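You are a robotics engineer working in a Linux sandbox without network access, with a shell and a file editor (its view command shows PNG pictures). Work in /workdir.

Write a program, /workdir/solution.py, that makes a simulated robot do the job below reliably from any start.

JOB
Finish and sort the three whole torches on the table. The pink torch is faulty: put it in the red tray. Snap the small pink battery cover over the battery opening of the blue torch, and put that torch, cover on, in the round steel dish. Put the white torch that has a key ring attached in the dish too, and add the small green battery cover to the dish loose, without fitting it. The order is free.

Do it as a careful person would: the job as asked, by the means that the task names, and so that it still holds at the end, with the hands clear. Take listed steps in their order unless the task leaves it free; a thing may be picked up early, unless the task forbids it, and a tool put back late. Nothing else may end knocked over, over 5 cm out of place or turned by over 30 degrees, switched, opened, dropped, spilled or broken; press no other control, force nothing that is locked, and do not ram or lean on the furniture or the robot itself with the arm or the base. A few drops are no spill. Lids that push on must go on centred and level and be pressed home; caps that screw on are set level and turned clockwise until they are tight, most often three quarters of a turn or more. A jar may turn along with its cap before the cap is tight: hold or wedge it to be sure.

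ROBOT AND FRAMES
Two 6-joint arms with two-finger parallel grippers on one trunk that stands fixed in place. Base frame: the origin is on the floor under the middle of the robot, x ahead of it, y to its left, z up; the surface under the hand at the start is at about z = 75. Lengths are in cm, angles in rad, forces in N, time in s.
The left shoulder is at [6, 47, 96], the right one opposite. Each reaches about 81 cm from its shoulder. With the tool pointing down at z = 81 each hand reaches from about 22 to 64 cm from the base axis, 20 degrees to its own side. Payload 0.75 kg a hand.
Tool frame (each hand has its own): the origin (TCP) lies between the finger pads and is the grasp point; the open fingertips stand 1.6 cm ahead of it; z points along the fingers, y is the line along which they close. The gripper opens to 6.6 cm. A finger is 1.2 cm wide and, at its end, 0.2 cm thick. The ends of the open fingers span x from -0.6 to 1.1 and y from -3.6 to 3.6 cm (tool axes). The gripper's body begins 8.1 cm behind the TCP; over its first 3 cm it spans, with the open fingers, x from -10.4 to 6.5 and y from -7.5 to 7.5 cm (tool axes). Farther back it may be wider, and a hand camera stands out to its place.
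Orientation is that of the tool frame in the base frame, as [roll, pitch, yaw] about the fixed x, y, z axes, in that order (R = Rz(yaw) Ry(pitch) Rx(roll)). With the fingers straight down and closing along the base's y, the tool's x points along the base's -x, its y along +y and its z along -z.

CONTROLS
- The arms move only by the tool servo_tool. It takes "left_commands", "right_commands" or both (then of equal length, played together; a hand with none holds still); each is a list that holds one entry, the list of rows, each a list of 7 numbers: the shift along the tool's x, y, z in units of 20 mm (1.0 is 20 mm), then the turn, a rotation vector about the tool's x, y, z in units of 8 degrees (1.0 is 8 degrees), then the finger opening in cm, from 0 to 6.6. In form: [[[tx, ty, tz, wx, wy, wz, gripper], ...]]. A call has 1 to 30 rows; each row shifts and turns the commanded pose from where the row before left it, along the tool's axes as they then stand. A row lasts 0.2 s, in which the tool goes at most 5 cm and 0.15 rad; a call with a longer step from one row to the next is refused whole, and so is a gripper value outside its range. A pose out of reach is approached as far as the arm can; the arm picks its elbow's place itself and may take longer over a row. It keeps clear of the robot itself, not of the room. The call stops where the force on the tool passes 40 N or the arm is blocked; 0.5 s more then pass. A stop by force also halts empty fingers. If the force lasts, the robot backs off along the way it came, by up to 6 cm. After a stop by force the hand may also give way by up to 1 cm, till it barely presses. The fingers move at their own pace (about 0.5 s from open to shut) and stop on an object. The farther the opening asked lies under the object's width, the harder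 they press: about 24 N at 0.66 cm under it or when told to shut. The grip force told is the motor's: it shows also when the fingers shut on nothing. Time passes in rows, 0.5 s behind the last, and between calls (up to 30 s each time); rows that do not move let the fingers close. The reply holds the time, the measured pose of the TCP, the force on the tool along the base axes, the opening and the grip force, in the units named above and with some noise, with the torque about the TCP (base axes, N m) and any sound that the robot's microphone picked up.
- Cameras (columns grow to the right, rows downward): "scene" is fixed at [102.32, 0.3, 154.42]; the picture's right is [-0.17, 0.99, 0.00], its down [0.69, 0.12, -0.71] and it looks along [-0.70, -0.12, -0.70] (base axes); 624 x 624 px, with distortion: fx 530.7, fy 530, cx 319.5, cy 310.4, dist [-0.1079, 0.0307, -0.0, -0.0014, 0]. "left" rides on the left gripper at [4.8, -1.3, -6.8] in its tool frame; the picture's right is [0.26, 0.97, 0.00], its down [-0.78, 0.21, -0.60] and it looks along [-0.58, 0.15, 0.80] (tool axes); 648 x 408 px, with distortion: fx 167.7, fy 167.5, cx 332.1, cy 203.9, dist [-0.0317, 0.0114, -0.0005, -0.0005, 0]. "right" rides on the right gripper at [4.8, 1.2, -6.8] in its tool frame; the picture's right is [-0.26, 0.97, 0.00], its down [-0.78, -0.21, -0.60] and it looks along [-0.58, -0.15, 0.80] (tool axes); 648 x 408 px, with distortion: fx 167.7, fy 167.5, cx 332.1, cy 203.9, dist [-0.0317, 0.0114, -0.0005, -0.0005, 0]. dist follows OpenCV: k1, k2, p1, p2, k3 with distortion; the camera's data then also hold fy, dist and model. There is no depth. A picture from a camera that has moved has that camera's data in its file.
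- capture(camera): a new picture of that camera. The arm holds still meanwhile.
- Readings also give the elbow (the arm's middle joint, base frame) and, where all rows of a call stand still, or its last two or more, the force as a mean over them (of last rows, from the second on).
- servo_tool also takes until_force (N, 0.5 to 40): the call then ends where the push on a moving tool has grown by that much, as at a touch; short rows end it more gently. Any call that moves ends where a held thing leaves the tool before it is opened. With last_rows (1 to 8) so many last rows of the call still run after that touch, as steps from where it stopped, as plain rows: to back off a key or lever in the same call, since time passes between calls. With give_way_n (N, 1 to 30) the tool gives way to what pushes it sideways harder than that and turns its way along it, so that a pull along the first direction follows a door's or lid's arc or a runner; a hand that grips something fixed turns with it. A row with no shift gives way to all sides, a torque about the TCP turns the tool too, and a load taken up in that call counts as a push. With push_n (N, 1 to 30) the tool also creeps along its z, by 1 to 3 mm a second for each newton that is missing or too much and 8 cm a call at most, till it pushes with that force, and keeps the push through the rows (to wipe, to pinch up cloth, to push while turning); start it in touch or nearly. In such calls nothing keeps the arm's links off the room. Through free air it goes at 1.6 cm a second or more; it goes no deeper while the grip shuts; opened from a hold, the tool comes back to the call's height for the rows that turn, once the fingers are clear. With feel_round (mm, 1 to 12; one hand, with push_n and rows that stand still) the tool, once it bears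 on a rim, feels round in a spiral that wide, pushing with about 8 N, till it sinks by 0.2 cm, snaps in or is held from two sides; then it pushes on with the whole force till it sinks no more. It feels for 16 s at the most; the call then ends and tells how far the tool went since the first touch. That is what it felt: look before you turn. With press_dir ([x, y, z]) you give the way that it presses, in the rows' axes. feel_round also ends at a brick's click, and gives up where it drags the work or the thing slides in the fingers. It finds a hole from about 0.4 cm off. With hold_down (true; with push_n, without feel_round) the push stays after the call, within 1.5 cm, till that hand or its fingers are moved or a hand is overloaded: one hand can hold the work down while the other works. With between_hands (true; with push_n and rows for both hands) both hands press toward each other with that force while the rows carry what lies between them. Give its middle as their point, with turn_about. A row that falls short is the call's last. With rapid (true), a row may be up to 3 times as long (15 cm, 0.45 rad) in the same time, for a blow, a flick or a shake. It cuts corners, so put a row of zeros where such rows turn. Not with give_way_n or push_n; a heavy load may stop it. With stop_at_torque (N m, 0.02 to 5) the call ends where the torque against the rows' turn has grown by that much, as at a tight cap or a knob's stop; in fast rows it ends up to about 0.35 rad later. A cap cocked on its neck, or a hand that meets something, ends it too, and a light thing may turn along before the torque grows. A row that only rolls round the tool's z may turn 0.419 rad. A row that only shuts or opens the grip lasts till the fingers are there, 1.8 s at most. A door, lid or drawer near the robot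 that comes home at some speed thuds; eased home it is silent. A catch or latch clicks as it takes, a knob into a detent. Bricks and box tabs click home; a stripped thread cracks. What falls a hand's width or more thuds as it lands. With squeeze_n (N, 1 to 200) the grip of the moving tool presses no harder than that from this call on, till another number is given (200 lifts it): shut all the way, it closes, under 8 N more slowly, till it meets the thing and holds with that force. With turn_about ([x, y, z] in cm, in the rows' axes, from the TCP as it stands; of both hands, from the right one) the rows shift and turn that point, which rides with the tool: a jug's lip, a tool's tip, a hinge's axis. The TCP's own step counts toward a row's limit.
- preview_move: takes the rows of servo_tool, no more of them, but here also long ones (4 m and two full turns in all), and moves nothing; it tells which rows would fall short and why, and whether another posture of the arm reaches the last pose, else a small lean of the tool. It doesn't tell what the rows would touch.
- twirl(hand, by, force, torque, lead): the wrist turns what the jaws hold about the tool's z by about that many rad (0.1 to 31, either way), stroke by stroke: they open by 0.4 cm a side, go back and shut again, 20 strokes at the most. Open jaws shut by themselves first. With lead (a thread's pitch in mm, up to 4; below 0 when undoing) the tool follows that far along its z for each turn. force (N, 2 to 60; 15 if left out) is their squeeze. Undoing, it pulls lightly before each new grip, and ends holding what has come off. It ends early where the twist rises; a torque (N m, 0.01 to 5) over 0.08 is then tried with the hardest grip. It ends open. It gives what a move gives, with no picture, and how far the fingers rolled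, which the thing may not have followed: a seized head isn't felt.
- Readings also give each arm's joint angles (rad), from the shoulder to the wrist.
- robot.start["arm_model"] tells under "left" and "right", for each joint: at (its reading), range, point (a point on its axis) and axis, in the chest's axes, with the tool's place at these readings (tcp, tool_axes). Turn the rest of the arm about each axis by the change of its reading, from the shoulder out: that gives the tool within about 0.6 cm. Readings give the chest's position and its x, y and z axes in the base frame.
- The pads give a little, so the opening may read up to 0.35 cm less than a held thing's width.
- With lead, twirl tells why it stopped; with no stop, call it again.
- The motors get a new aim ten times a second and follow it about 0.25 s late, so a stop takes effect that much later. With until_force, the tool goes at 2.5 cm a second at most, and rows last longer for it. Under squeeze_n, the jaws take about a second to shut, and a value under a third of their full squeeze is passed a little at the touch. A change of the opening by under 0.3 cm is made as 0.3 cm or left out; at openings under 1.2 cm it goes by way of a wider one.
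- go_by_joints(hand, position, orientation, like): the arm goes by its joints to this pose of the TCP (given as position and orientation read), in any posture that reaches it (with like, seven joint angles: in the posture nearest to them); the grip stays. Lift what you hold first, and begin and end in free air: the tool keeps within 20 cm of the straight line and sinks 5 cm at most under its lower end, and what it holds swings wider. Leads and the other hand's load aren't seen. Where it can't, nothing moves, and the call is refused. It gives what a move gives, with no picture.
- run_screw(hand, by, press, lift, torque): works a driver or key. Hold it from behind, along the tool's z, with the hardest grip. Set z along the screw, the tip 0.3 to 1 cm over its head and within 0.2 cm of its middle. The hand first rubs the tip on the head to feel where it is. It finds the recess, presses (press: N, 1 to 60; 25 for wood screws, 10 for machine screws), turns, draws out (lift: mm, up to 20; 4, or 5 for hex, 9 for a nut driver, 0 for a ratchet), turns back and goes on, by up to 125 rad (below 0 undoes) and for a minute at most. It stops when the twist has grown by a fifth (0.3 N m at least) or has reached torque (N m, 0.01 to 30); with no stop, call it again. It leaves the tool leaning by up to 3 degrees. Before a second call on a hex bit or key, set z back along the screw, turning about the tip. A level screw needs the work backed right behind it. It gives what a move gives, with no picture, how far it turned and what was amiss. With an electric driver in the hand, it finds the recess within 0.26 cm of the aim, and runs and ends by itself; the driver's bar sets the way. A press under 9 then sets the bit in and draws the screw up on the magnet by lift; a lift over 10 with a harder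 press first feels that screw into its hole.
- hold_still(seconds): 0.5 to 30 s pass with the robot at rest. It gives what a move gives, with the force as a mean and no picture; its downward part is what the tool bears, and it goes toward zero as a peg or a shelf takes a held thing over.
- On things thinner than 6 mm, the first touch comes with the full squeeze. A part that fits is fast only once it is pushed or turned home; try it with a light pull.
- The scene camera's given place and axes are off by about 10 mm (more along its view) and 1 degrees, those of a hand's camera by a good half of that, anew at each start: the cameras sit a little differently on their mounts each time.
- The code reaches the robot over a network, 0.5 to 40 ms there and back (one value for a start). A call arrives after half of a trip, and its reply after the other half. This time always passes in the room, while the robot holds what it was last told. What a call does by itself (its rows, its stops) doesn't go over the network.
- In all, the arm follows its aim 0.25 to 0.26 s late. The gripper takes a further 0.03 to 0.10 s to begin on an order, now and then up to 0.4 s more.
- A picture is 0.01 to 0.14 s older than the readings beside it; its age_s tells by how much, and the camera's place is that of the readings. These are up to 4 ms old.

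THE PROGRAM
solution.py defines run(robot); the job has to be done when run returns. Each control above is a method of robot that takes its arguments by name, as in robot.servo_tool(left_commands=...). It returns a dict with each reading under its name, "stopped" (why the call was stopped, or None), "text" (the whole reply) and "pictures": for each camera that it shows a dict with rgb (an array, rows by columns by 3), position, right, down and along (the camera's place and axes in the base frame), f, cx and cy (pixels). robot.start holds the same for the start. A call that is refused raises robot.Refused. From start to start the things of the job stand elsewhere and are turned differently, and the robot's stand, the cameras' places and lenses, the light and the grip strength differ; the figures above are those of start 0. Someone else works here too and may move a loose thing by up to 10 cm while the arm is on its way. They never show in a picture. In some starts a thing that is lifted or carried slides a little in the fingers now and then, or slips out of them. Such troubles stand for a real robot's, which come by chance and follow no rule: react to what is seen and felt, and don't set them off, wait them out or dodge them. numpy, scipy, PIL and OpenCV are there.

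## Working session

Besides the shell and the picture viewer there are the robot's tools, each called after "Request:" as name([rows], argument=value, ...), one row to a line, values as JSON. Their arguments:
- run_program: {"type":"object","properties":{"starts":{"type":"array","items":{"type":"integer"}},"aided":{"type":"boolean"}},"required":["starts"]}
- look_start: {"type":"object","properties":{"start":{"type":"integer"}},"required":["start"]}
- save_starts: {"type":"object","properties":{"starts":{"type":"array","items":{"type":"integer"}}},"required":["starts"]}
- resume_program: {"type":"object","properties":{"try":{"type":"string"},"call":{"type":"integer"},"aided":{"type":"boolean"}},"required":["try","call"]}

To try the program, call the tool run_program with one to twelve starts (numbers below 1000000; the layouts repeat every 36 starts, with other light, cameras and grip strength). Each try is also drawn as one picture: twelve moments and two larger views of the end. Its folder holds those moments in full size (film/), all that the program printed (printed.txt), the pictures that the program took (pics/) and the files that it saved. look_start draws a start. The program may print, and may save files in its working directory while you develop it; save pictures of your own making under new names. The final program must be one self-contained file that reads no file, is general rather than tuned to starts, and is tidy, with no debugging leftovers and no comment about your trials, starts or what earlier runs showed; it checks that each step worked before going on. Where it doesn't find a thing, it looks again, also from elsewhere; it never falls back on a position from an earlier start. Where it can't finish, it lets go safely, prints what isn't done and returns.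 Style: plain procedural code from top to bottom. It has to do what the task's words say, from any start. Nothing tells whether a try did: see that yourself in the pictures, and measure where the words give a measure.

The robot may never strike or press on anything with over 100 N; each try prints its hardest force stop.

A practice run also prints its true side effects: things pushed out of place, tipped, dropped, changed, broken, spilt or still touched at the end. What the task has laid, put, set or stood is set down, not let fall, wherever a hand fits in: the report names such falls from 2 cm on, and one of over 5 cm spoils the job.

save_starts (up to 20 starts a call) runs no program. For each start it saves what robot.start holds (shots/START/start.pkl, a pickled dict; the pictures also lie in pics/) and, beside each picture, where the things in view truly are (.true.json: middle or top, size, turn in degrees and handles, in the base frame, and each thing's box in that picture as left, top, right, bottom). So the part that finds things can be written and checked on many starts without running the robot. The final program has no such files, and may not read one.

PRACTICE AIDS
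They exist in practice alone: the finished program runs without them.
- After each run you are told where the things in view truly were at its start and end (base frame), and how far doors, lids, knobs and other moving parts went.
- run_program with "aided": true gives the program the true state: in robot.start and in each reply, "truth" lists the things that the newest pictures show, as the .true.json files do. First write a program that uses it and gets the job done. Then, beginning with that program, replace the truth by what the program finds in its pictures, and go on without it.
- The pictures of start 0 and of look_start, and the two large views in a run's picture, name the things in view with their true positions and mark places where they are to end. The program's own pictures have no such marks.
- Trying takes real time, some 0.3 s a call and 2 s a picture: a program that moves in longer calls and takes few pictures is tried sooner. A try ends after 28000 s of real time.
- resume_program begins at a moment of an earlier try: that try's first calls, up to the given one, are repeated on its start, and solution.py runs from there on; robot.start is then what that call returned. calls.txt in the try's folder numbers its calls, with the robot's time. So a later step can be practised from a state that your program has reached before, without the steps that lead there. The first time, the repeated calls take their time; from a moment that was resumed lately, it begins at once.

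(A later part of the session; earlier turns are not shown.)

Request:
run_program(starts=[0,12], aided=true)

```text
start 0: the program ran to its end; ended at 346 s after 161 calls; force stops 3, the hardest at 51 N; side effects: none; picture: runs/030_start0/film.png
truly, at the start (base frame, cm): torch middle [47.0, 13.6, 76.5], turned 27.0 degrees; red reject tray middle [25.6, 23.2, 76.7], turned 152.0 degrees; covered torch middle [24.8, 6.5, 76.5], turned -31.0 degrees; steel parts dish middle [41.7, -13.1, 76.7], turned -73.0 degrees; battery cover middle [21.7, -24.2, 75.2], turned 134.0 degrees; torch middle [64.9, -22.9, 76.2], turned -69.0 degrees; battery cover middle [35.0, 10.0, 75.2], turned 90.0 degrees; index card middle [51.0, -57.0, 75.1], turned 90.0 degrees; microfibre cloth middle [29.8, -66.3, 75.3], its own corners [[40.6, -76.5, 75.3], [40.1, -56.1, 75.3], [19.5, -56.5, 75.3], [20.0, -76.9, 75.4]], 100% lying open; hair tie middle [66.7, -36.2, 81.1], turned 90.0 degrees; mating upper half middle [57.0, 13.8, 75.7], turned 41.0 degrees; tuck box lid middle [67.0, -37.0, 80.4], turned to -0.0 degrees (shut 0.0, open 150.0); sponge middle [64.5, -56.0, 76.6]; lower shell middle [58.5, 9.9, 75.7], turned 71.0 degrees; light module middle [58.4, 3.9, 75.7], turned -131.0 degrees; tuck box middle [66.7, -37.0, 77.7], turned 90.0 degrees
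truly, at the end (base frame, cm): torch middle [25.5, 23.6, 76.9], turned 119.0 degrees; red reject tray middle [25.6, 23.2, 76.7], turned 152.0 degrees; covered torch middle [27.4, -6.0, 76.2], turned 95.0 degrees; steel parts dish middle [41.8, -13.0, 76.7], turned -73.0 degrees; battery cover middle [41.9, -13.0, 75.6], turned 28.0 degrees; torch middle [41.5, -11.0, 76.8], turned -153.0 degrees; torch button middle [40.4, -10.4, 77.0], slid to -0.0 (shut 0.0, open 0.1); battery cover middle [35.0, 10.0, 75.2], turned 90.0 degrees; light module middle [58.1, -2.0, 75.5], turned -96.0 degrees; light module middle [62.0, -5.9, 75.5], turned -80.0 degrees; light module middle [58.4, 3.9, 75.7], turned -131.0 degrees; light module middle [62.3, -0.5, 75.7], turned 59.0 degrees; light module middle [61.6, 2.3, 75.7], turned -106.0 degrees; lower shell middle [58.5, 9.9, 75.7], turned 71.0 degrees; light module middle [67.7, -10.7, 75.7], turned -17.0 degrees; mating upper half middle [57.0, 13.8, 75.7], turned 41.0 degrees
truly, parts that move: tuck box lid turns from 0 (shut) to 150 (open) degrees: -0 at the start, -0 to -0 on the way, -0 at the end; press ram slides from 0 (shut) to 52 (open) mm: -0 at the start, -0 to -0 on the way, -0 at the end; screwdriver direction slider slides from 0 (shut) to 7 (open) mm: 0 at the start, 0 to 0 on the way, 0 at the end; press lever turns from 0 (shut) to 100 (open) degrees: -0 at the start, -0 to -0 on the way, -0 at the end; torch button slides from 0 (shut) to 1 (open) mm: -0 at the start, -0 to -0 on the way, -0 at the end; module switch slides from 0 (shut) to 0 (open) mm: -0 at the start, -0 to -0 on the way, -0 at the end

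start 12: the program ran to its end; ended at 744 s after 293 calls; force stops 0; side effects: torch was dropped, not set down; torch was let fall 21 cm into its place; picture: runs/030_start12/film.png
truly, at the start (base frame, cm): torch middle [53.6, 12.0, 76.5], turned 139.0 degrees; red reject tray middle [29.0, 20.5, 76.7], turned 102.0 degrees; covered torch middle [41.9, -3.9, 76.5], turned 96.0 degrees; steel parts dish middle [47.5, -19.2, 76.7], turned -158.0 degrees; battery cover middle [26.5, -19.2, 75.2], turned 7.0 degrees; torch middle [69.9, -27.9, 76.2], turned -69.0 degrees; pliers middle [34.9, 78.8, 75.8], turned 180.0 degrees; screw jar middle [51.0, 61.0, 78.0], turned 90.0 degrees; press lever middle [58.9, 46.2, 100.2], turned to -0.0 degrees (shut 0.0, open 100.0); kitchen scale middle [61.0, 74.0, 75.9], turned 90.0 degrees; battery cover middle [40.0, 5.0, 75.2], turned 90.0 degrees; light module middle [63.1, -7.0, 75.5], turned -96.0 degrees; press ram middle [64.0, 42.0, 91.0], slid to -0.0 (shut 0.0, open 5.2); light module middle [67.0, -10.9, 75.5], turned -80.0 degrees; light module middle [63.4, -1.1, 75.7], turned -131.0 degrees; kitchen scale tare button middle [69.6, 79.5, 76.9], slid to -0.0 (shut 0.0, open 0.2)
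truly, at the end (base frame, cm): torch middle [32.0, -1.9, 76.2], turned 119.0 degrees; red reject tray middle [29.0, 20.5, 76.7], turned 102.0 degrees; covered torch middle [32.2, -11.8, 76.2], turned 87.0 degrees; steel parts dish middle [47.2, -18.9, 76.7], turned -158.0 degrees; battery cover middle [49.9, -21.3, 75.6], turned 52.0 degrees; torch middle [35.4, -37.8, 76.2], turned 50.0 degrees; battery cover middle [40.0, 5.0, 75.2], turned 90.0 degrees; press lever middle [58.9, 46.2, 100.2], turned to -0.0 degrees (shut 0.0, open 100.0); light module middle [63.1, -7.0, 75.5], turned -96.0 degrees; press ram middle [64.0, 42.0, 91.0], slid to -0.0 (shut 0.0, open 5.2); light module middle [67.0, -10.9, 75.5], turned -80.0 degrees; light module middle [63.4, -1.1, 75.7], turned -131.0 degrees; light module middle [67.3, -5.5, 75.7], turned 59.0 degrees; screw jar middle [51.0, 61.0, 78.0], turned 90.0 degrees; light module middle [66.6, -2.7, 75.7], turned -106.0 degrees; lower shell middle [63.5, 4.9, 75.7], turned 71.0 degrees
truly, parts that move: press lever turns from 0 (shut) to 100 (open) degrees: -0 at the start, -0 to -0 on the way, -0 at the end; press ram slides from 0 (shut) to 52 (open) mm: -0 at the start, -0 to -0 on the way, -0 at the end; kitchen scale tare button slides from 0 (shut) to 2 (open) mm: -0 at the start, -0 to -0 on the way, -0 at the end; tuck box lid turns from 0 (shut) to 150 (open) degrees: -0 at the start, -0 to -0 on the way, -0 at the end; torch button slides from 0 (shut) to 1 (open) mm: -0 at the start, -0 to -0 on the way, -0 at the end
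```

```bash
cd /workdir; ls; ls dev; ls runs | tail -10; wc -l dev/*.py; cat runs/030_start0/trace.txt | head -150
```

```text
__pycache__
dev
mk.sh
pics
runs
shots
solution.py
start0
tmp
act.py
arm.py
base.py
col.py
crop.py
e1.py
e10.py
e11.py
e12.py
e2.py
e3.py
e4.py
e5.py
e6.py
e7.py
e8.py
e9.py
find.py
fing.py
geo.py
hook.py
hook2.py
job.py
kin.py
models.py
mont.py
plan.py
queue.txt
reg.py
replay.txt
see.py
shape.py
spy.py
util.py
x1.py
x2.py
x3.py
x4.py
022_start0
023_start0
024_start0
025_start0
026_start0
027_start0
028_start0
029_start0
030_start0
030_start12
   235 dev/act.py
   200 dev/arm.py
    42 dev/base.py
    39 dev/col.py
    10 dev/crop.py
    38 dev/e1.py
    57 dev/e10.py
    60 dev/e11.py
    24 dev/e12.py
    25 dev/e2.py
    29 dev/e3.py
    31 dev/e4.py
    13 dev/e5.py
    29 dev/e6.py
    61 dev/e7.py
    19 dev/e8.py
    20 dev/e9.py
    76 dev/find.py
    71 dev/fing.py
    99 dev/geo.py
    30 dev/hook.py
    25 dev/hook2.py
   163 dev/job.py
    40 dev/kin.py
    65 dev/models.py
    11 dev/mont.py
   168 dev/plan.py
   145 dev/reg.py
    73 dev/see.py
    89 dev/shape.py
    72 dev/spy.py
    26 dev/util.py
    29 dev/x1.py
    27 dev/x2.py
    14 dev/x3.py
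    21 dev/x4.py
  2176 total
9       T [('tor', 47.0, 13.6, 76.5, 27.0, 7), ('bat', 35.0, 10.0, 75.2, 90.0, 0)]
11       T [('cov', 24.8, 6.5, 76.5, -31.0, 7), ('bat', 35.0, 10.0, 75.2, 90.0, 0)]
25       T [('bat', 21.7, -24.2, 75.2, 134.0, 0)]
26 map 7
27 dish <[ 41.96 -13.2   75.01] [-0.  2.  0.]>
27 tray <[25.53 23.25 75.  ] [  0.  -1. 153.]>
27 pink torch <[47.11 13.69 76.5 ] [ 0.  7. 28.]>
27 blue torch <[24.84  6.46 76.5 ] [  0.   7. -31.]>
27 white torch <[ 65.35 -22.89  76.2 ] [-98.   0. -68.]>
27 pink cover <[35.13 10.01 75.  ] [-0. -0. 91.]>
27 green cover <[ 21.85 -24.31  75.  ] [  0.  -0. -46.]>
27 reach pink torch 0.1 0.1
30       T [('tor', 47.0, 13.6, 76.5, 27.0, 7)]
30 confirm pink torch 0.92 True <[47.21 13.67 76.52] [ 0.  8. 27.]>
30 pick left pink torch [0. 0.] 1 2.36
33       T [('tor', 47.0, 13.6, 76.5, 27.0, 7)]
33  near True True 1.0 <[47.21 13.68 76.54] [ 0.  8. 27.]>
36       T [('tor', 47.0, 13.6, 76.5, 27.0, 7)]
36  near True True 0.94 <[47.21 13.69 76.55] [-0.  8. 27.]>
39  at [-0.01 -0.08  0.03 -0.4   0.1   0.  ]
40  shut 2.19 2.36 [-0.05  0.   -0.03 -0.   -0.3  -0.  ]
40 put in pink torch <[26.05 22.35 77.95] [180.   0. 120.]>
44       T [('tor', 25.2, 23.1, 81.6, 118.0, 6)]
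46       T [('tor', 25.3, 23.2, 78.2, 119.0, 7)]
47  at [-0.   -0.06 -0.12 -0.3   0.2   0.1 ]
49 reach green cover 2.8 2.8
52       T [('bat', 21.7, -24.2, 75.2, 134.0, 0)]
52 confirm green cover 0.94 True <[ 22.01 -24.37  75.  ] [ -0.  -0. 134.]>
52 pick right green cover [24.  0.] 1 1.27
55       T [('bat', 21.7, -24.2, 75.2, 134.0, 0)]
55  near True True 1.0 <[ 22.   -24.37  74.99] [ -0.  -0. 134.]>
58       T [('bat', 21.7, -24.2, 75.2, 134.0, 0)]
58  near True True 0.99 <[ 22.   -24.37  74.99] [ -0.   0. 134.]>
61  at [-0.1  -0.06  0.   -0.4  -0.1   0.1 ]
62 !! stopped in row 1 (right hand): the force on the tool passed its limit at 47 N (the readings are from after the stop); the commanded pose is now the measured one
62  shut 2.43 1.27 [ 0.01 -0.    0.01  0.   -0.4   0.  ]
66 reach green cover 3.6 3.6
68       T [('bat', 21.6, -24.3, 75.2, 129.0, 0)]
68 confirm green cover 0.93 True <[ 21.86 -24.44  74.99] [ -0.   0. 129.]>
68 pick right green cover [24.  0.] 1 1.27
71       T [('bat', 21.6, -24.3, 75.2, 129.0, 0)]
71  near True True 1.0 <[ 21.85 -24.44  74.98] [ -0.   0. 129.]>
74       T [('bat', 21.6, -24.3, 75.2, 129.0, 0)]
74  near True True 1.0 <[ 21.86 -24.45  74.99] [ -0.   1. 129.]>
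77  at [-0.19 -0.16 -0.02 -0.5   0.1  -0.  ]
78 !! stopped in row 1 (right hand): the force on the tool passed its limit at 51 N (the readings are from after the stop); the commanded pose is now the measured one
78  shut 2.01 1.27 [-0.02 -0.    0.02  0.   -0.3   0.  ]
82 reach green cover 5.6 5.6
84       T [('bat', 21.4, -24.3, 75.2, 127.0, 0)]
84 confirm green cover 0.92 True <[ 21.68 -24.45  75.  ] [ -0.  -0. 128.]>
87 confirm green cover 0.81 True <[ 21.55 -24.33  74.99] [  0.   2. 126.]>
90       T [('bat', 21.4, -24.3, 75.2, 127.0, 0)]
90 confirm green cover 0.92 True <[ 21.69 -24.45  75.  ] [ -0.   0. 128.]>
90 pick right green cover [24.  0.] 1 1.27
93       T [('bat', 21.4, -24.3, 75.2, 127.0, 0)]
93  near True True 1.0 <[ 21.68 -24.45  74.99] [ -0.   0. 128.]>
96       T [('bat', 21.4, -24.3, 75.2, 127.0, 0)]
96  near True True 1.0 <[ 21.68 -24.46  75.  ] [ -0.   0. 128.]>
99  at [-0.15 -0.04 -0.07 -0.3   0.5  -0.1 ]
100 !! stopped in row 1 (right hand): the force on the tool passed its limit at 40 N (the readings are from after the stop); the commanded pose is now the measured one
100  shut 1.02 1.27 [ 0.03 -0.    0.09  0.    0.1   0.  ]
100 put in green cover <[ 41.42 -13.59  77.5 ] [-178.  -16.   30.]>
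104       T [('bat', 43.0, -13.0, 79.8, 26.0, 16)]
106       T [('bat', 41.9, -13.0, 77.0, 29.0, 18)]
107  at [-0.01 -0.08 -0.2  -0.1   0.2   0.1 ]
109 reach white torch 2.0 2.0
111       T [('tor', 64.9, -22.9, 76.2, -69.0, 100)]
111 confirm white torch 0.86 True <[ 65.42 -22.86  76.2 ] [-97.  -0. -67.]>
111 pick right white torch [ 0. 21.] 1 3.18
114       T [('tor', 64.9, -22.9, 76.2, -69.0, 100)]
114  near True True 0.78 <[ 65.41 -22.91  76.21] [-97.   0. -67.]>
117       T [('tor', 64.9, -22.9, 76.2, -69.0, 100)]
117  near True True 0.79 <[ 65.39 -22.92  76.21] [-97.  -0. -66.]>
120  at [ 0.15  0.09  0.11  0.   -0.2   0.  ]
121  shut 2.88 3.18 [-0.02 -0.   -0.03  0.    0.   -0.  ]
121 put in white torch <[ 42.19 -10.7   78.55] [-176.    8. -150.]>
125       T [('bat', 41.9, -13.0, 75.6, 28.0, 0), ('tor', 41.0, -11.2, 81.6, -150.0, 114)]
127       T [('bat', 41.9, -13.0, 75.6, 28.0, 0), ('tor', 41.0, -11.1, 78.6, -150.0, 115)]
128  at [ 0.    0.05 -0.08  0.    0.1   0.2 ]
130 reach pink cover 0.6 0.2
130 reach blue torch 100.0 0.4
135       T [('cov', 24.8, 6.5, 76.5, -31.0, 7)]
135 confirm blue torch 0.91 True <[24.98  6.45 76.51] [ -0.   7. -31.]>
135 pick left blue torch [-15.   0.] -1 2.36
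138       T [('cov', 24.8, 6.5, 76.5, -31.0, 7)]
138  near True True 0.97 <[24.97  6.46 76.52] [ -0.   6. -31.]>
141       T [('cov', 24.8, 6.5, 76.5, -31.0, 7)]
141  near True True 1.0 <[24.96  6.45 76.53] [ -0.   6. -31.]>
144  at [ 0.08 -0.1   0.21 -0.2  -0.2  -0.2 ]
145  shut 2.16 2.36 [-0.07 -0.   -0.24  0.   -0.3   0.  ]
145 set down blue torch <[30.  -6.  76.5] [ 0.  7. 90.]>
147       T [('cov', 30.2, -6.3, 81.4, 89.0, 11), ('bat', 41.9, -13.0, 75.6, 28.0, 0), ('tor', 41.5, -11.0, 76.8, -153.0, 101)]
147  load True 0.74 [-0.02 -0.04 -0.56 -0.    4.6   0.3 ]
151       T [('cov', 30.0, -6.2, 77.8, 89.0, 8), ('tor', 41.5, -11.0, 76.8, -153.0, 101)]
151  load True 0.88 [-0.01 -0.04 -0.59 -0.    4.9   0.4 ]
157 reach blue torch 0.6 0.3
161       T [('cov', 27.4, -6.0, 76.2, 95.0, 104), ('bat', 41.9, -13.0, 75.6, 28.0, 0), ('tor', 41.5, -11.0, 76.8, -153.0, 101)]
161 confirm blue torch 0.3 True <[29.19 -7.6  76.2 ] [-97.   0.   0.]>
161 real time 202
```

```bash
cd /workdir/dev; cat geo.py kin.py arm.py
```

```text
import numpy as np
import cv2
from scipy.interpolate import PchipInterpolator
from scipy.ndimage import gaussian_filter1d
from scipy.optimize import least_squares
from scipy.spatial import cKDTree
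from scipy.spatial.transform import Rotation

TABLE = 75.0            # height of the table top (cm)


# ---------------------------------------------------------------- poses and cameras

def frame(position, rotation=None):
    """A 4 x 4 pose."""
    pose = np.eye(4)
    pose[:3, 3] = position
    if rotation is not None:
        pose[:3, :3] = rotation
    return pose


def turn(vector):
    return Rotation.from_rotvec(vector).as_matrix()


def nudged(pose, step):
    """The pose shifted by step[:3] and turned in place by step[3:], both in the outer axes."""
    return frame(pose[:3, 3] + step[:3], turn(step[3:6]) @ pose[:3, :3])


def gap(start, end):
    """The step that takes one pose to the other (see nudged)."""
    spin = Rotation.from_matrix(end[:3, :3] @ start[:3, :3].T).as_rotvec()
    return np.r_[end[:3, 3] - start[:3, 3], spin]


def carry(pose, points):
    return np.asarray(points, float) @ pose[:3, :3].T + pose[:3, 3]


def inv(pose):
    return frame(-pose[:3, :3].T @ pose[:3, 3], pose[:3, :3].T)


def make_view(picture):
    """A picture with its lens and the pose that the robot gives for its camera."""
    axes = np.column_stack([picture["right"], picture["down"], picture["along"]])
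    pose = frame(picture["position"], Rotation.from_matrix(axes).as_matrix())
    lens = np.array([[picture["f"], 0, picture["cx"]],
                     [0, picture.get("fy", picture["f"]), picture["cy"]], [0, 0, 1]], float)
    return {"rgb": np.ascontiguousarray(picture["rgb"]), "lens": lens, "given": pose, "pose": pose.copy(),
            "dist": np.array(picture.get("dist", np.zeros(5)), float)}


def project(view, points, pose=None):
    """Pixels of points; those behind the camera land far outside the picture."""
    local = carry(inv(view["pose"] if pose is None else pose), points)
    depth = np.maximum(local[..., 2], 1e-3)
    x, y = np.clip(local[..., 0] / depth, -4, 4), np.clip(local[..., 1] / depth, -4, 4)
    k1, k2, p1, p2, k3 = view["dist"]
    r2 = x * x + y * y
    radial = 1 + r2 * (k1 + r2 * (k2 + r2 * k3))
    u = x * radial + 2 * p1 * x * y + p2 * (r2 + 2 * x * x)
    v = y * radial + p1 * (r2 + 2 * y * y) + 2 * p2 * x * y
    lens = view["lens"]
    return np.stack([lens[0, 0] * u + lens[0, 2], lens[1, 1] * v + lens[1, 2]], -1)


def rays(view, pixels):
    """Viewing directions of pixels in the camera's axes, at depth 1."""
    pixels = np.asarray(pixels, float).reshape(-1, 1, 2)
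    flat = cv2.undistortPointsIter(pixels, view["lens"], view["dist"], None, None,
                                   (cv2.TERM_CRITERIA_COUNT, 30, 0))[:, 0]
    return np.c_[flat, np.ones(len(flat))]


def on_level(pose, directions, z):
    """Where the rays of a camera meet the level z."""
    outward = directions @ pose[:3, :3].T
    reach = (z - pose[2, 3]) / np.minimum(outward[:, 2], -1e-3)
    return pose[:3, 3] + outward * reach[:, None]


def sample(image, pixels):
    pixels = pixels.astype(np.float32)
    return cv2.remap(image, pixels[..., 0], pixels[..., 1], cv2.INTER_LINEAR, borderMode=cv2.BORDER_REPLICATE)


def inside(view, pixels, margin=2):
    height, width = view["rgb"].shape[:2]
    return ((pixels[..., 0] > margin) & (pixels[..., 0] < width - 1 - margin)
            & (pixels[..., 1] > margin) & (pixels[..., 1] < height - 1 - margin))


def level_grid(corner, shape, cell, z):
    """Points of a grid on the level z: rows go along x, columns along y."""
    x, y = np.meshgrid(corner[0] + cell * np.arange(shape[0]), corner[1] + cell * np.arange(shape[1]), indexing="ij")
    return np.stack([x, y, np.full_like(x, z)], -1)


# ---------------------------------------------------------------- arm kinematics

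def make_chain(start, side):
    """The arm's six real joints in the base frame."""
    model = start["arm_model"][side]
    chest = frame(start["chest position"], np.array(start["chest axes"], float).T)
    real = [i for i, axis in enumerate(model["axis"]) if np.linalg.norm(axis) > 0.5]
    axes = np.array(model["axis"], float)[real] @ chest[:3, :3].T
    tool = frame(model["tcp"], Rotation.from_matrix(np.array(model["tool_axes"], float).T).as_matrix())
    return {"real": real, "at": np.array(model["at"])[real], "range": np.array(model["range"])[real],
            "points": carry(chest, np.array(model["point"])[real]), "tool": chest @ tool,
            "axes": axes / np.linalg.norm(axes, axis=1, keepdims=True)}


def forward(chain, angles):
    """The tool's pose at these joint angles, and its Jacobian (cm and rad per rad)."""
    moved, points, axes = np.eye(4), [], []
    for point, axis, change in zip(chain["points"], chain["axes"], angles - chain["at"]):
        points.append(carry(moved, point))
        axes.append(moved[:3, :3] @ axis)
        spin = cv2.Rodrigues(axis * change)[0]
        moved = moved @ frame(point - spin @ point, spin)
    tool = moved @ chain["tool"]
    return tool, np.c_[np.cross(axes, tool[:3, 3] - np.array(points)), axes].T


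def solve_joints(chain, pose, seed):
    """Joint angles near the seed that give the pose, or None."""
    angles, weight = np.array(seed, float), np.array([1, 1, 1, 20, 20, 20])
    for _ in range(40):
        tool, jacobian = forward(chain, angles)
        miss = gap(tool, pose) * weight
        if np.linalg.norm(miss) < 0.003:
            return angles
        jacobian = jacobian * weight[:, None]
        step = np.linalg.solve(jacobian.T @ jacobian + 0.5 * np.eye(6), jacobian.T @ miss)
        angles += step / max(1, np.abs(step).max() / 0.4)
    return None


# ---------------------------------------------------------------- moving an arm
# The joints are soft and have friction: a joint rests `sag` off its aim, and trails it by `band`
# against the way it last went. Both are learnt while moving and taken out of the commands.
# `drift` is the step from the pose that is read to where the hand camera shows the tool to be.

STRAIGHT_DOWN = np.diag([-1.0, 1.0, -1.0])
JOINT_STEP = np.array([0.05, 0.045, 0.06, 0.09, 0.09, 0.13])      # rad in one row
WIDE = 6.6


def make_arm(robot, side, sounds):
    chain = make_chain(robot.start, side)
    arm = {"robot": robot, "side": side, "chain": chain, "joints": chain["at"], "grip": WIDE, "drift": np.zeros(6),
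           "sag": np.array([0, 0.012, 0.005, 0, 0, 0]), "band": np.array([3, 17, 9, 7, 4, 3]) / 1000,
           "doubt": np.tile(np.diag([0.008, 0.004]) ** 2, (6, 1, 1)), "sounds": sounds, "load": None}
    take_readings(arm, robot.start)
    arm["aim"] = arm["read"]
    arm["mount"] = arm["given mount"] = inv(arm["read"]) @ make_view(robot.start["pictures"][side])["given"]
    return arm


def take_readings(arm, reply):
    side = arm["side"]
    arm["read"] = frame(reply[side + "_position"], Rotation.from_euler("xyz", reply[side + "_orientation"]).as_matrix())
    angles = np.array(reply[side + "_joint angles"])[arm["chain"]["real"]]
    solved = solve_joints(arm["chain"], arm["read"], angles)
    arm["joints"] = angles if solved is None else solved
    arm["opening"], arm["force"] = reply[side + "_opening"], np.array(reply[side + "_force"])


def tool_pose(arm):
    """Where the tool truly is."""
    return nudged(arm["read"], arm["drift"])


def hand(position, yaw, lean=(0, 0)):
    """A tool pose: fingers down and turned by yaw, then leant so that they point toward lean (x, y in rad)."""
    return frame(position, turn([lean[1], -lean[0], 0]) @ turn([0, 0, yaw]) @ STRAIGHT_DOWN)


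def yaw_and_lean(pose):
    along = pose[:3, 2]
    flat = np.linalg.norm(along[:2])
    lean = along[:2] / max(flat, 1e-9) * np.arctan2(flat, -along[2])
    upright = turn([-lean[1], lean[0], 0]) @ pose[:3, :3] @ STRAIGHT_DOWN
    return np.arctan2(upright[1, 0], upright[0, 0]), lean


def wrapped(angle):
    return (angle + np.pi) % (2 * np.pi) - np.pi


def raised(pose, height):
    return frame(pose[:3, 3] + [0, 0, height], pose[:3, :3])


def backed(pose, distance):
    return pose @ frame([0, 0, -distance])


def within_range(chain, angles, margin):
    return angles is not None and bool(np.all((angles > chain["range"][:, 0] + margin)
                                              & (angles < chain["range"][:, 1] - margin)))


def stretch(arm, pose):
    """How far the wrist is from the shoulder at a tool pose, as a share of the straight arm."""
    shoulder, elbow, _, wrist = arm["chain"]["points"][1:5]
    back = carry(inv(arm["chain"]["tool"]), wrist)
    length = np.linalg.norm(elbow - shoulder) + np.linalg.norm(wrist - elbow)
    return np.linalg.norm(carry(pose, back) - shoulder) / length


def joints_for(arm, pose):
    """The joint angles for a tool pose, or None where it is out of reach."""
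    chain = arm["chain"]
    if stretch(arm, pose) > 0.985:
        return None
    outward = pose[:2, 3] - chain["points"][0, :2]
    seed = np.array([np.arctan2(outward[1], outward[0]) * chain["axes"][0, 2], 0.5, 1.4, 0, 1.2, 0])
    upright = forward(chain, seed)
    seed[5] = wrapped(yaw_and_lean(pose)[0] - yaw_and_lean(upright[0])[0]) * np.sign(upright[1][5, 5])
    angles = solve_joints(chain, pose, seed)
    if angles is not None:
        angles[5] = wrapped(angles[5])
    return angles if within_range(chain, angles, 0.12) and angles[4] > 0.2 else None


def joint_path(arm, start, angles, end, step):
    """Joint angles along the straight way between two read poses, with the wrist turning whichever
    way its range allows; None where there is no such way."""
    (yaw, lean), (end_yaw, end_lean) = yaw_and_lean(start), yaw_and_lean(end)
    short = wrapped(end_yaw - yaw)
    for swing in (short, short - np.copysign(2 * np.pi, short)):
        count = int(np.ceil(max(np.linalg.norm(end[:3, 3] - start[:3, 3]) / step, abs(swing) / 0.12,
                                np.linalg.norm(end_lean - lean) / 0.07, 1)))
        path = [angles]
        for part in np.arange(1, count + 1) / count:
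            pose = hand(start[:3, 3] + part * (end[:3, 3] - start[:3, 3]), yaw + part * swing,
                        lean + part * (end_lean - lean))
            solved = solve_joints(arm["chain"], pose, path[-1])
            if not (within_range(arm["chain"], solved, 0.01) or part < 0.2 and solved is not None):
                break
            pieces = int(np.ceil(max(np.max(np.abs(solved - path[-1]) / JOINT_STEP), 1)))
            path += list(np.linspace(path[-1], solved, pieces + 1)[1:])
        else:
            return path[1:]
    return None


def rows_between(start, aims, grip):
    """servo_tool rows that take the commanded pose through the aims, and the pose after each row."""
    rows, poses = [], []
    for aim in aims:
        whole = gap(start, aim)
        count = int(np.ceil(max(np.linalg.norm(whole[:3]) / 4.8, np.linalg.norm(whole[3:]) / 0.145, 1)))
        for _ in range(count):
            step = start[:3, :3].T @ (whole / count).reshape(2, 3).T
            rows.append([*map(float, step[:, 0] / 2), *map(float, step[:, 1] / np.radians(8)), float(grip)])
            start = nudged(start, whole / count)
            poses.append(start)
    return rows, poses


def send(arm, aims, **options):
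    """Commands the aims one after the other; tells whether all were played."""
    rows, poses = rows_between(arm["aim"], aims, arm["grip"])
    for first in range(0, len(rows), 30):
        reply = arm["robot"].servo_tool(**{arm["side"] + "_commands": [rows[first:first + 30]]}, **options)
        take_readings(arm, reply)
        arm["aim"] = poses[:first + 30][-1]
        arm["sounds"] += [line for line in reply["text"].splitlines() if line.startswith("heard")]
        if reply["stopped"] or "out of reach" in reply["text"]:
            arm["aim"] = arm["read"] if reply["stopped"] else forward(arm["chain"], arm["joints"] - arm["sag"])[0]
            arm["doubt"][:, 0, 0] += 0.01 ** 2
            return False
    return True


def follow(arm, path, **options):
    """Leads the joints along a path, ahead by their friction, then eases the aims to where they rest."""
    start, anchor, way, aims = arm["joints"], arm["joints"], np.zeros(6), []
    for angles in path:
        moving = np.abs(angles - anchor) > 0.0008
        way = np.where(moving, np.sign(angles - anchor), way)
        anchor = np.where(moving, angles, anchor)
        led = angles - arm["sag"] + way * arm["band"]
        aims.append(forward(arm["chain"], led)[0])
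    if not send(arm, aims + [aims[-1]] * 3 + [forward(arm["chain"], path[-1] - arm["sag"])[0]], **options):
        return False
    travel = min(np.abs(path[-1] - start)[:5].max(), 0.5)
    arm["doubt"] += np.diag([0.02 * travel + 0.0005, 0.004 * travel + 0.0002]) ** 2
    for joint in np.flatnonzero(way):
        sight, doubt = np.array([1, -way[joint]]), arm["doubt"][joint]
        surprise = arm["joints"][joint] - path[-1][joint]
        gain = doubt @ sight / (sight @ doubt @ sight + 0.002 ** 2)
        arm["sag"][joint] += gain[0] * surprise
        arm["band"][joint] = max(arm["band"][joint] + gain[1] * surprise, 0.001)
        doubt -= np.outer(gain, sight @ doubt)
    return True


def move(arm, *poses, step=2.0, **options):
    """Takes the tool through true poses in straight lines; tells whether it got through."""
    start, path = arm["read"], [arm["joints"]]
    for pose in poses:
        end = nudged(pose, -arm["drift"])
        piece = joint_path(arm, start, path[-1], end, step)
        if piece is None:
            return False
        start, path = end, path + piece
    return follow(arm, path[1:], **options)


def settle(arm, pose, tolerance=0.08, moves=3):
    """Moves to a pose again and again until the readings agree with it; tells whether the moves got through."""
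    for _ in range(moves):
        if not move(arm, pose):
            return False
        if np.linalg.norm(gap(tool_pose(arm), pose)[:3]) < tolerance:
            break
    return True


def creep(arm, pose):
    """Edges down to a nearby pose in small corrections, which friction upsets least."""
    for _ in range(12):
        miss = gap(tool_pose(arm), pose)
        if np.linalg.norm(miss[:2]) < 0.05 and miss[2] > -0.12:
            return
        step = np.r_[0.5 * miss[:2], np.clip(0.6 * miss[2], -0.2, 0.15), 0.15 * miss[3:]]
        if not send(arm, [nudged(arm["aim"], step)]):
            return


def set_grip(arm, opening, squeeze=200):
    arm["grip"] = opening
    send(arm, [arm["aim"]] * 3, squeeze_n=squeeze)
```

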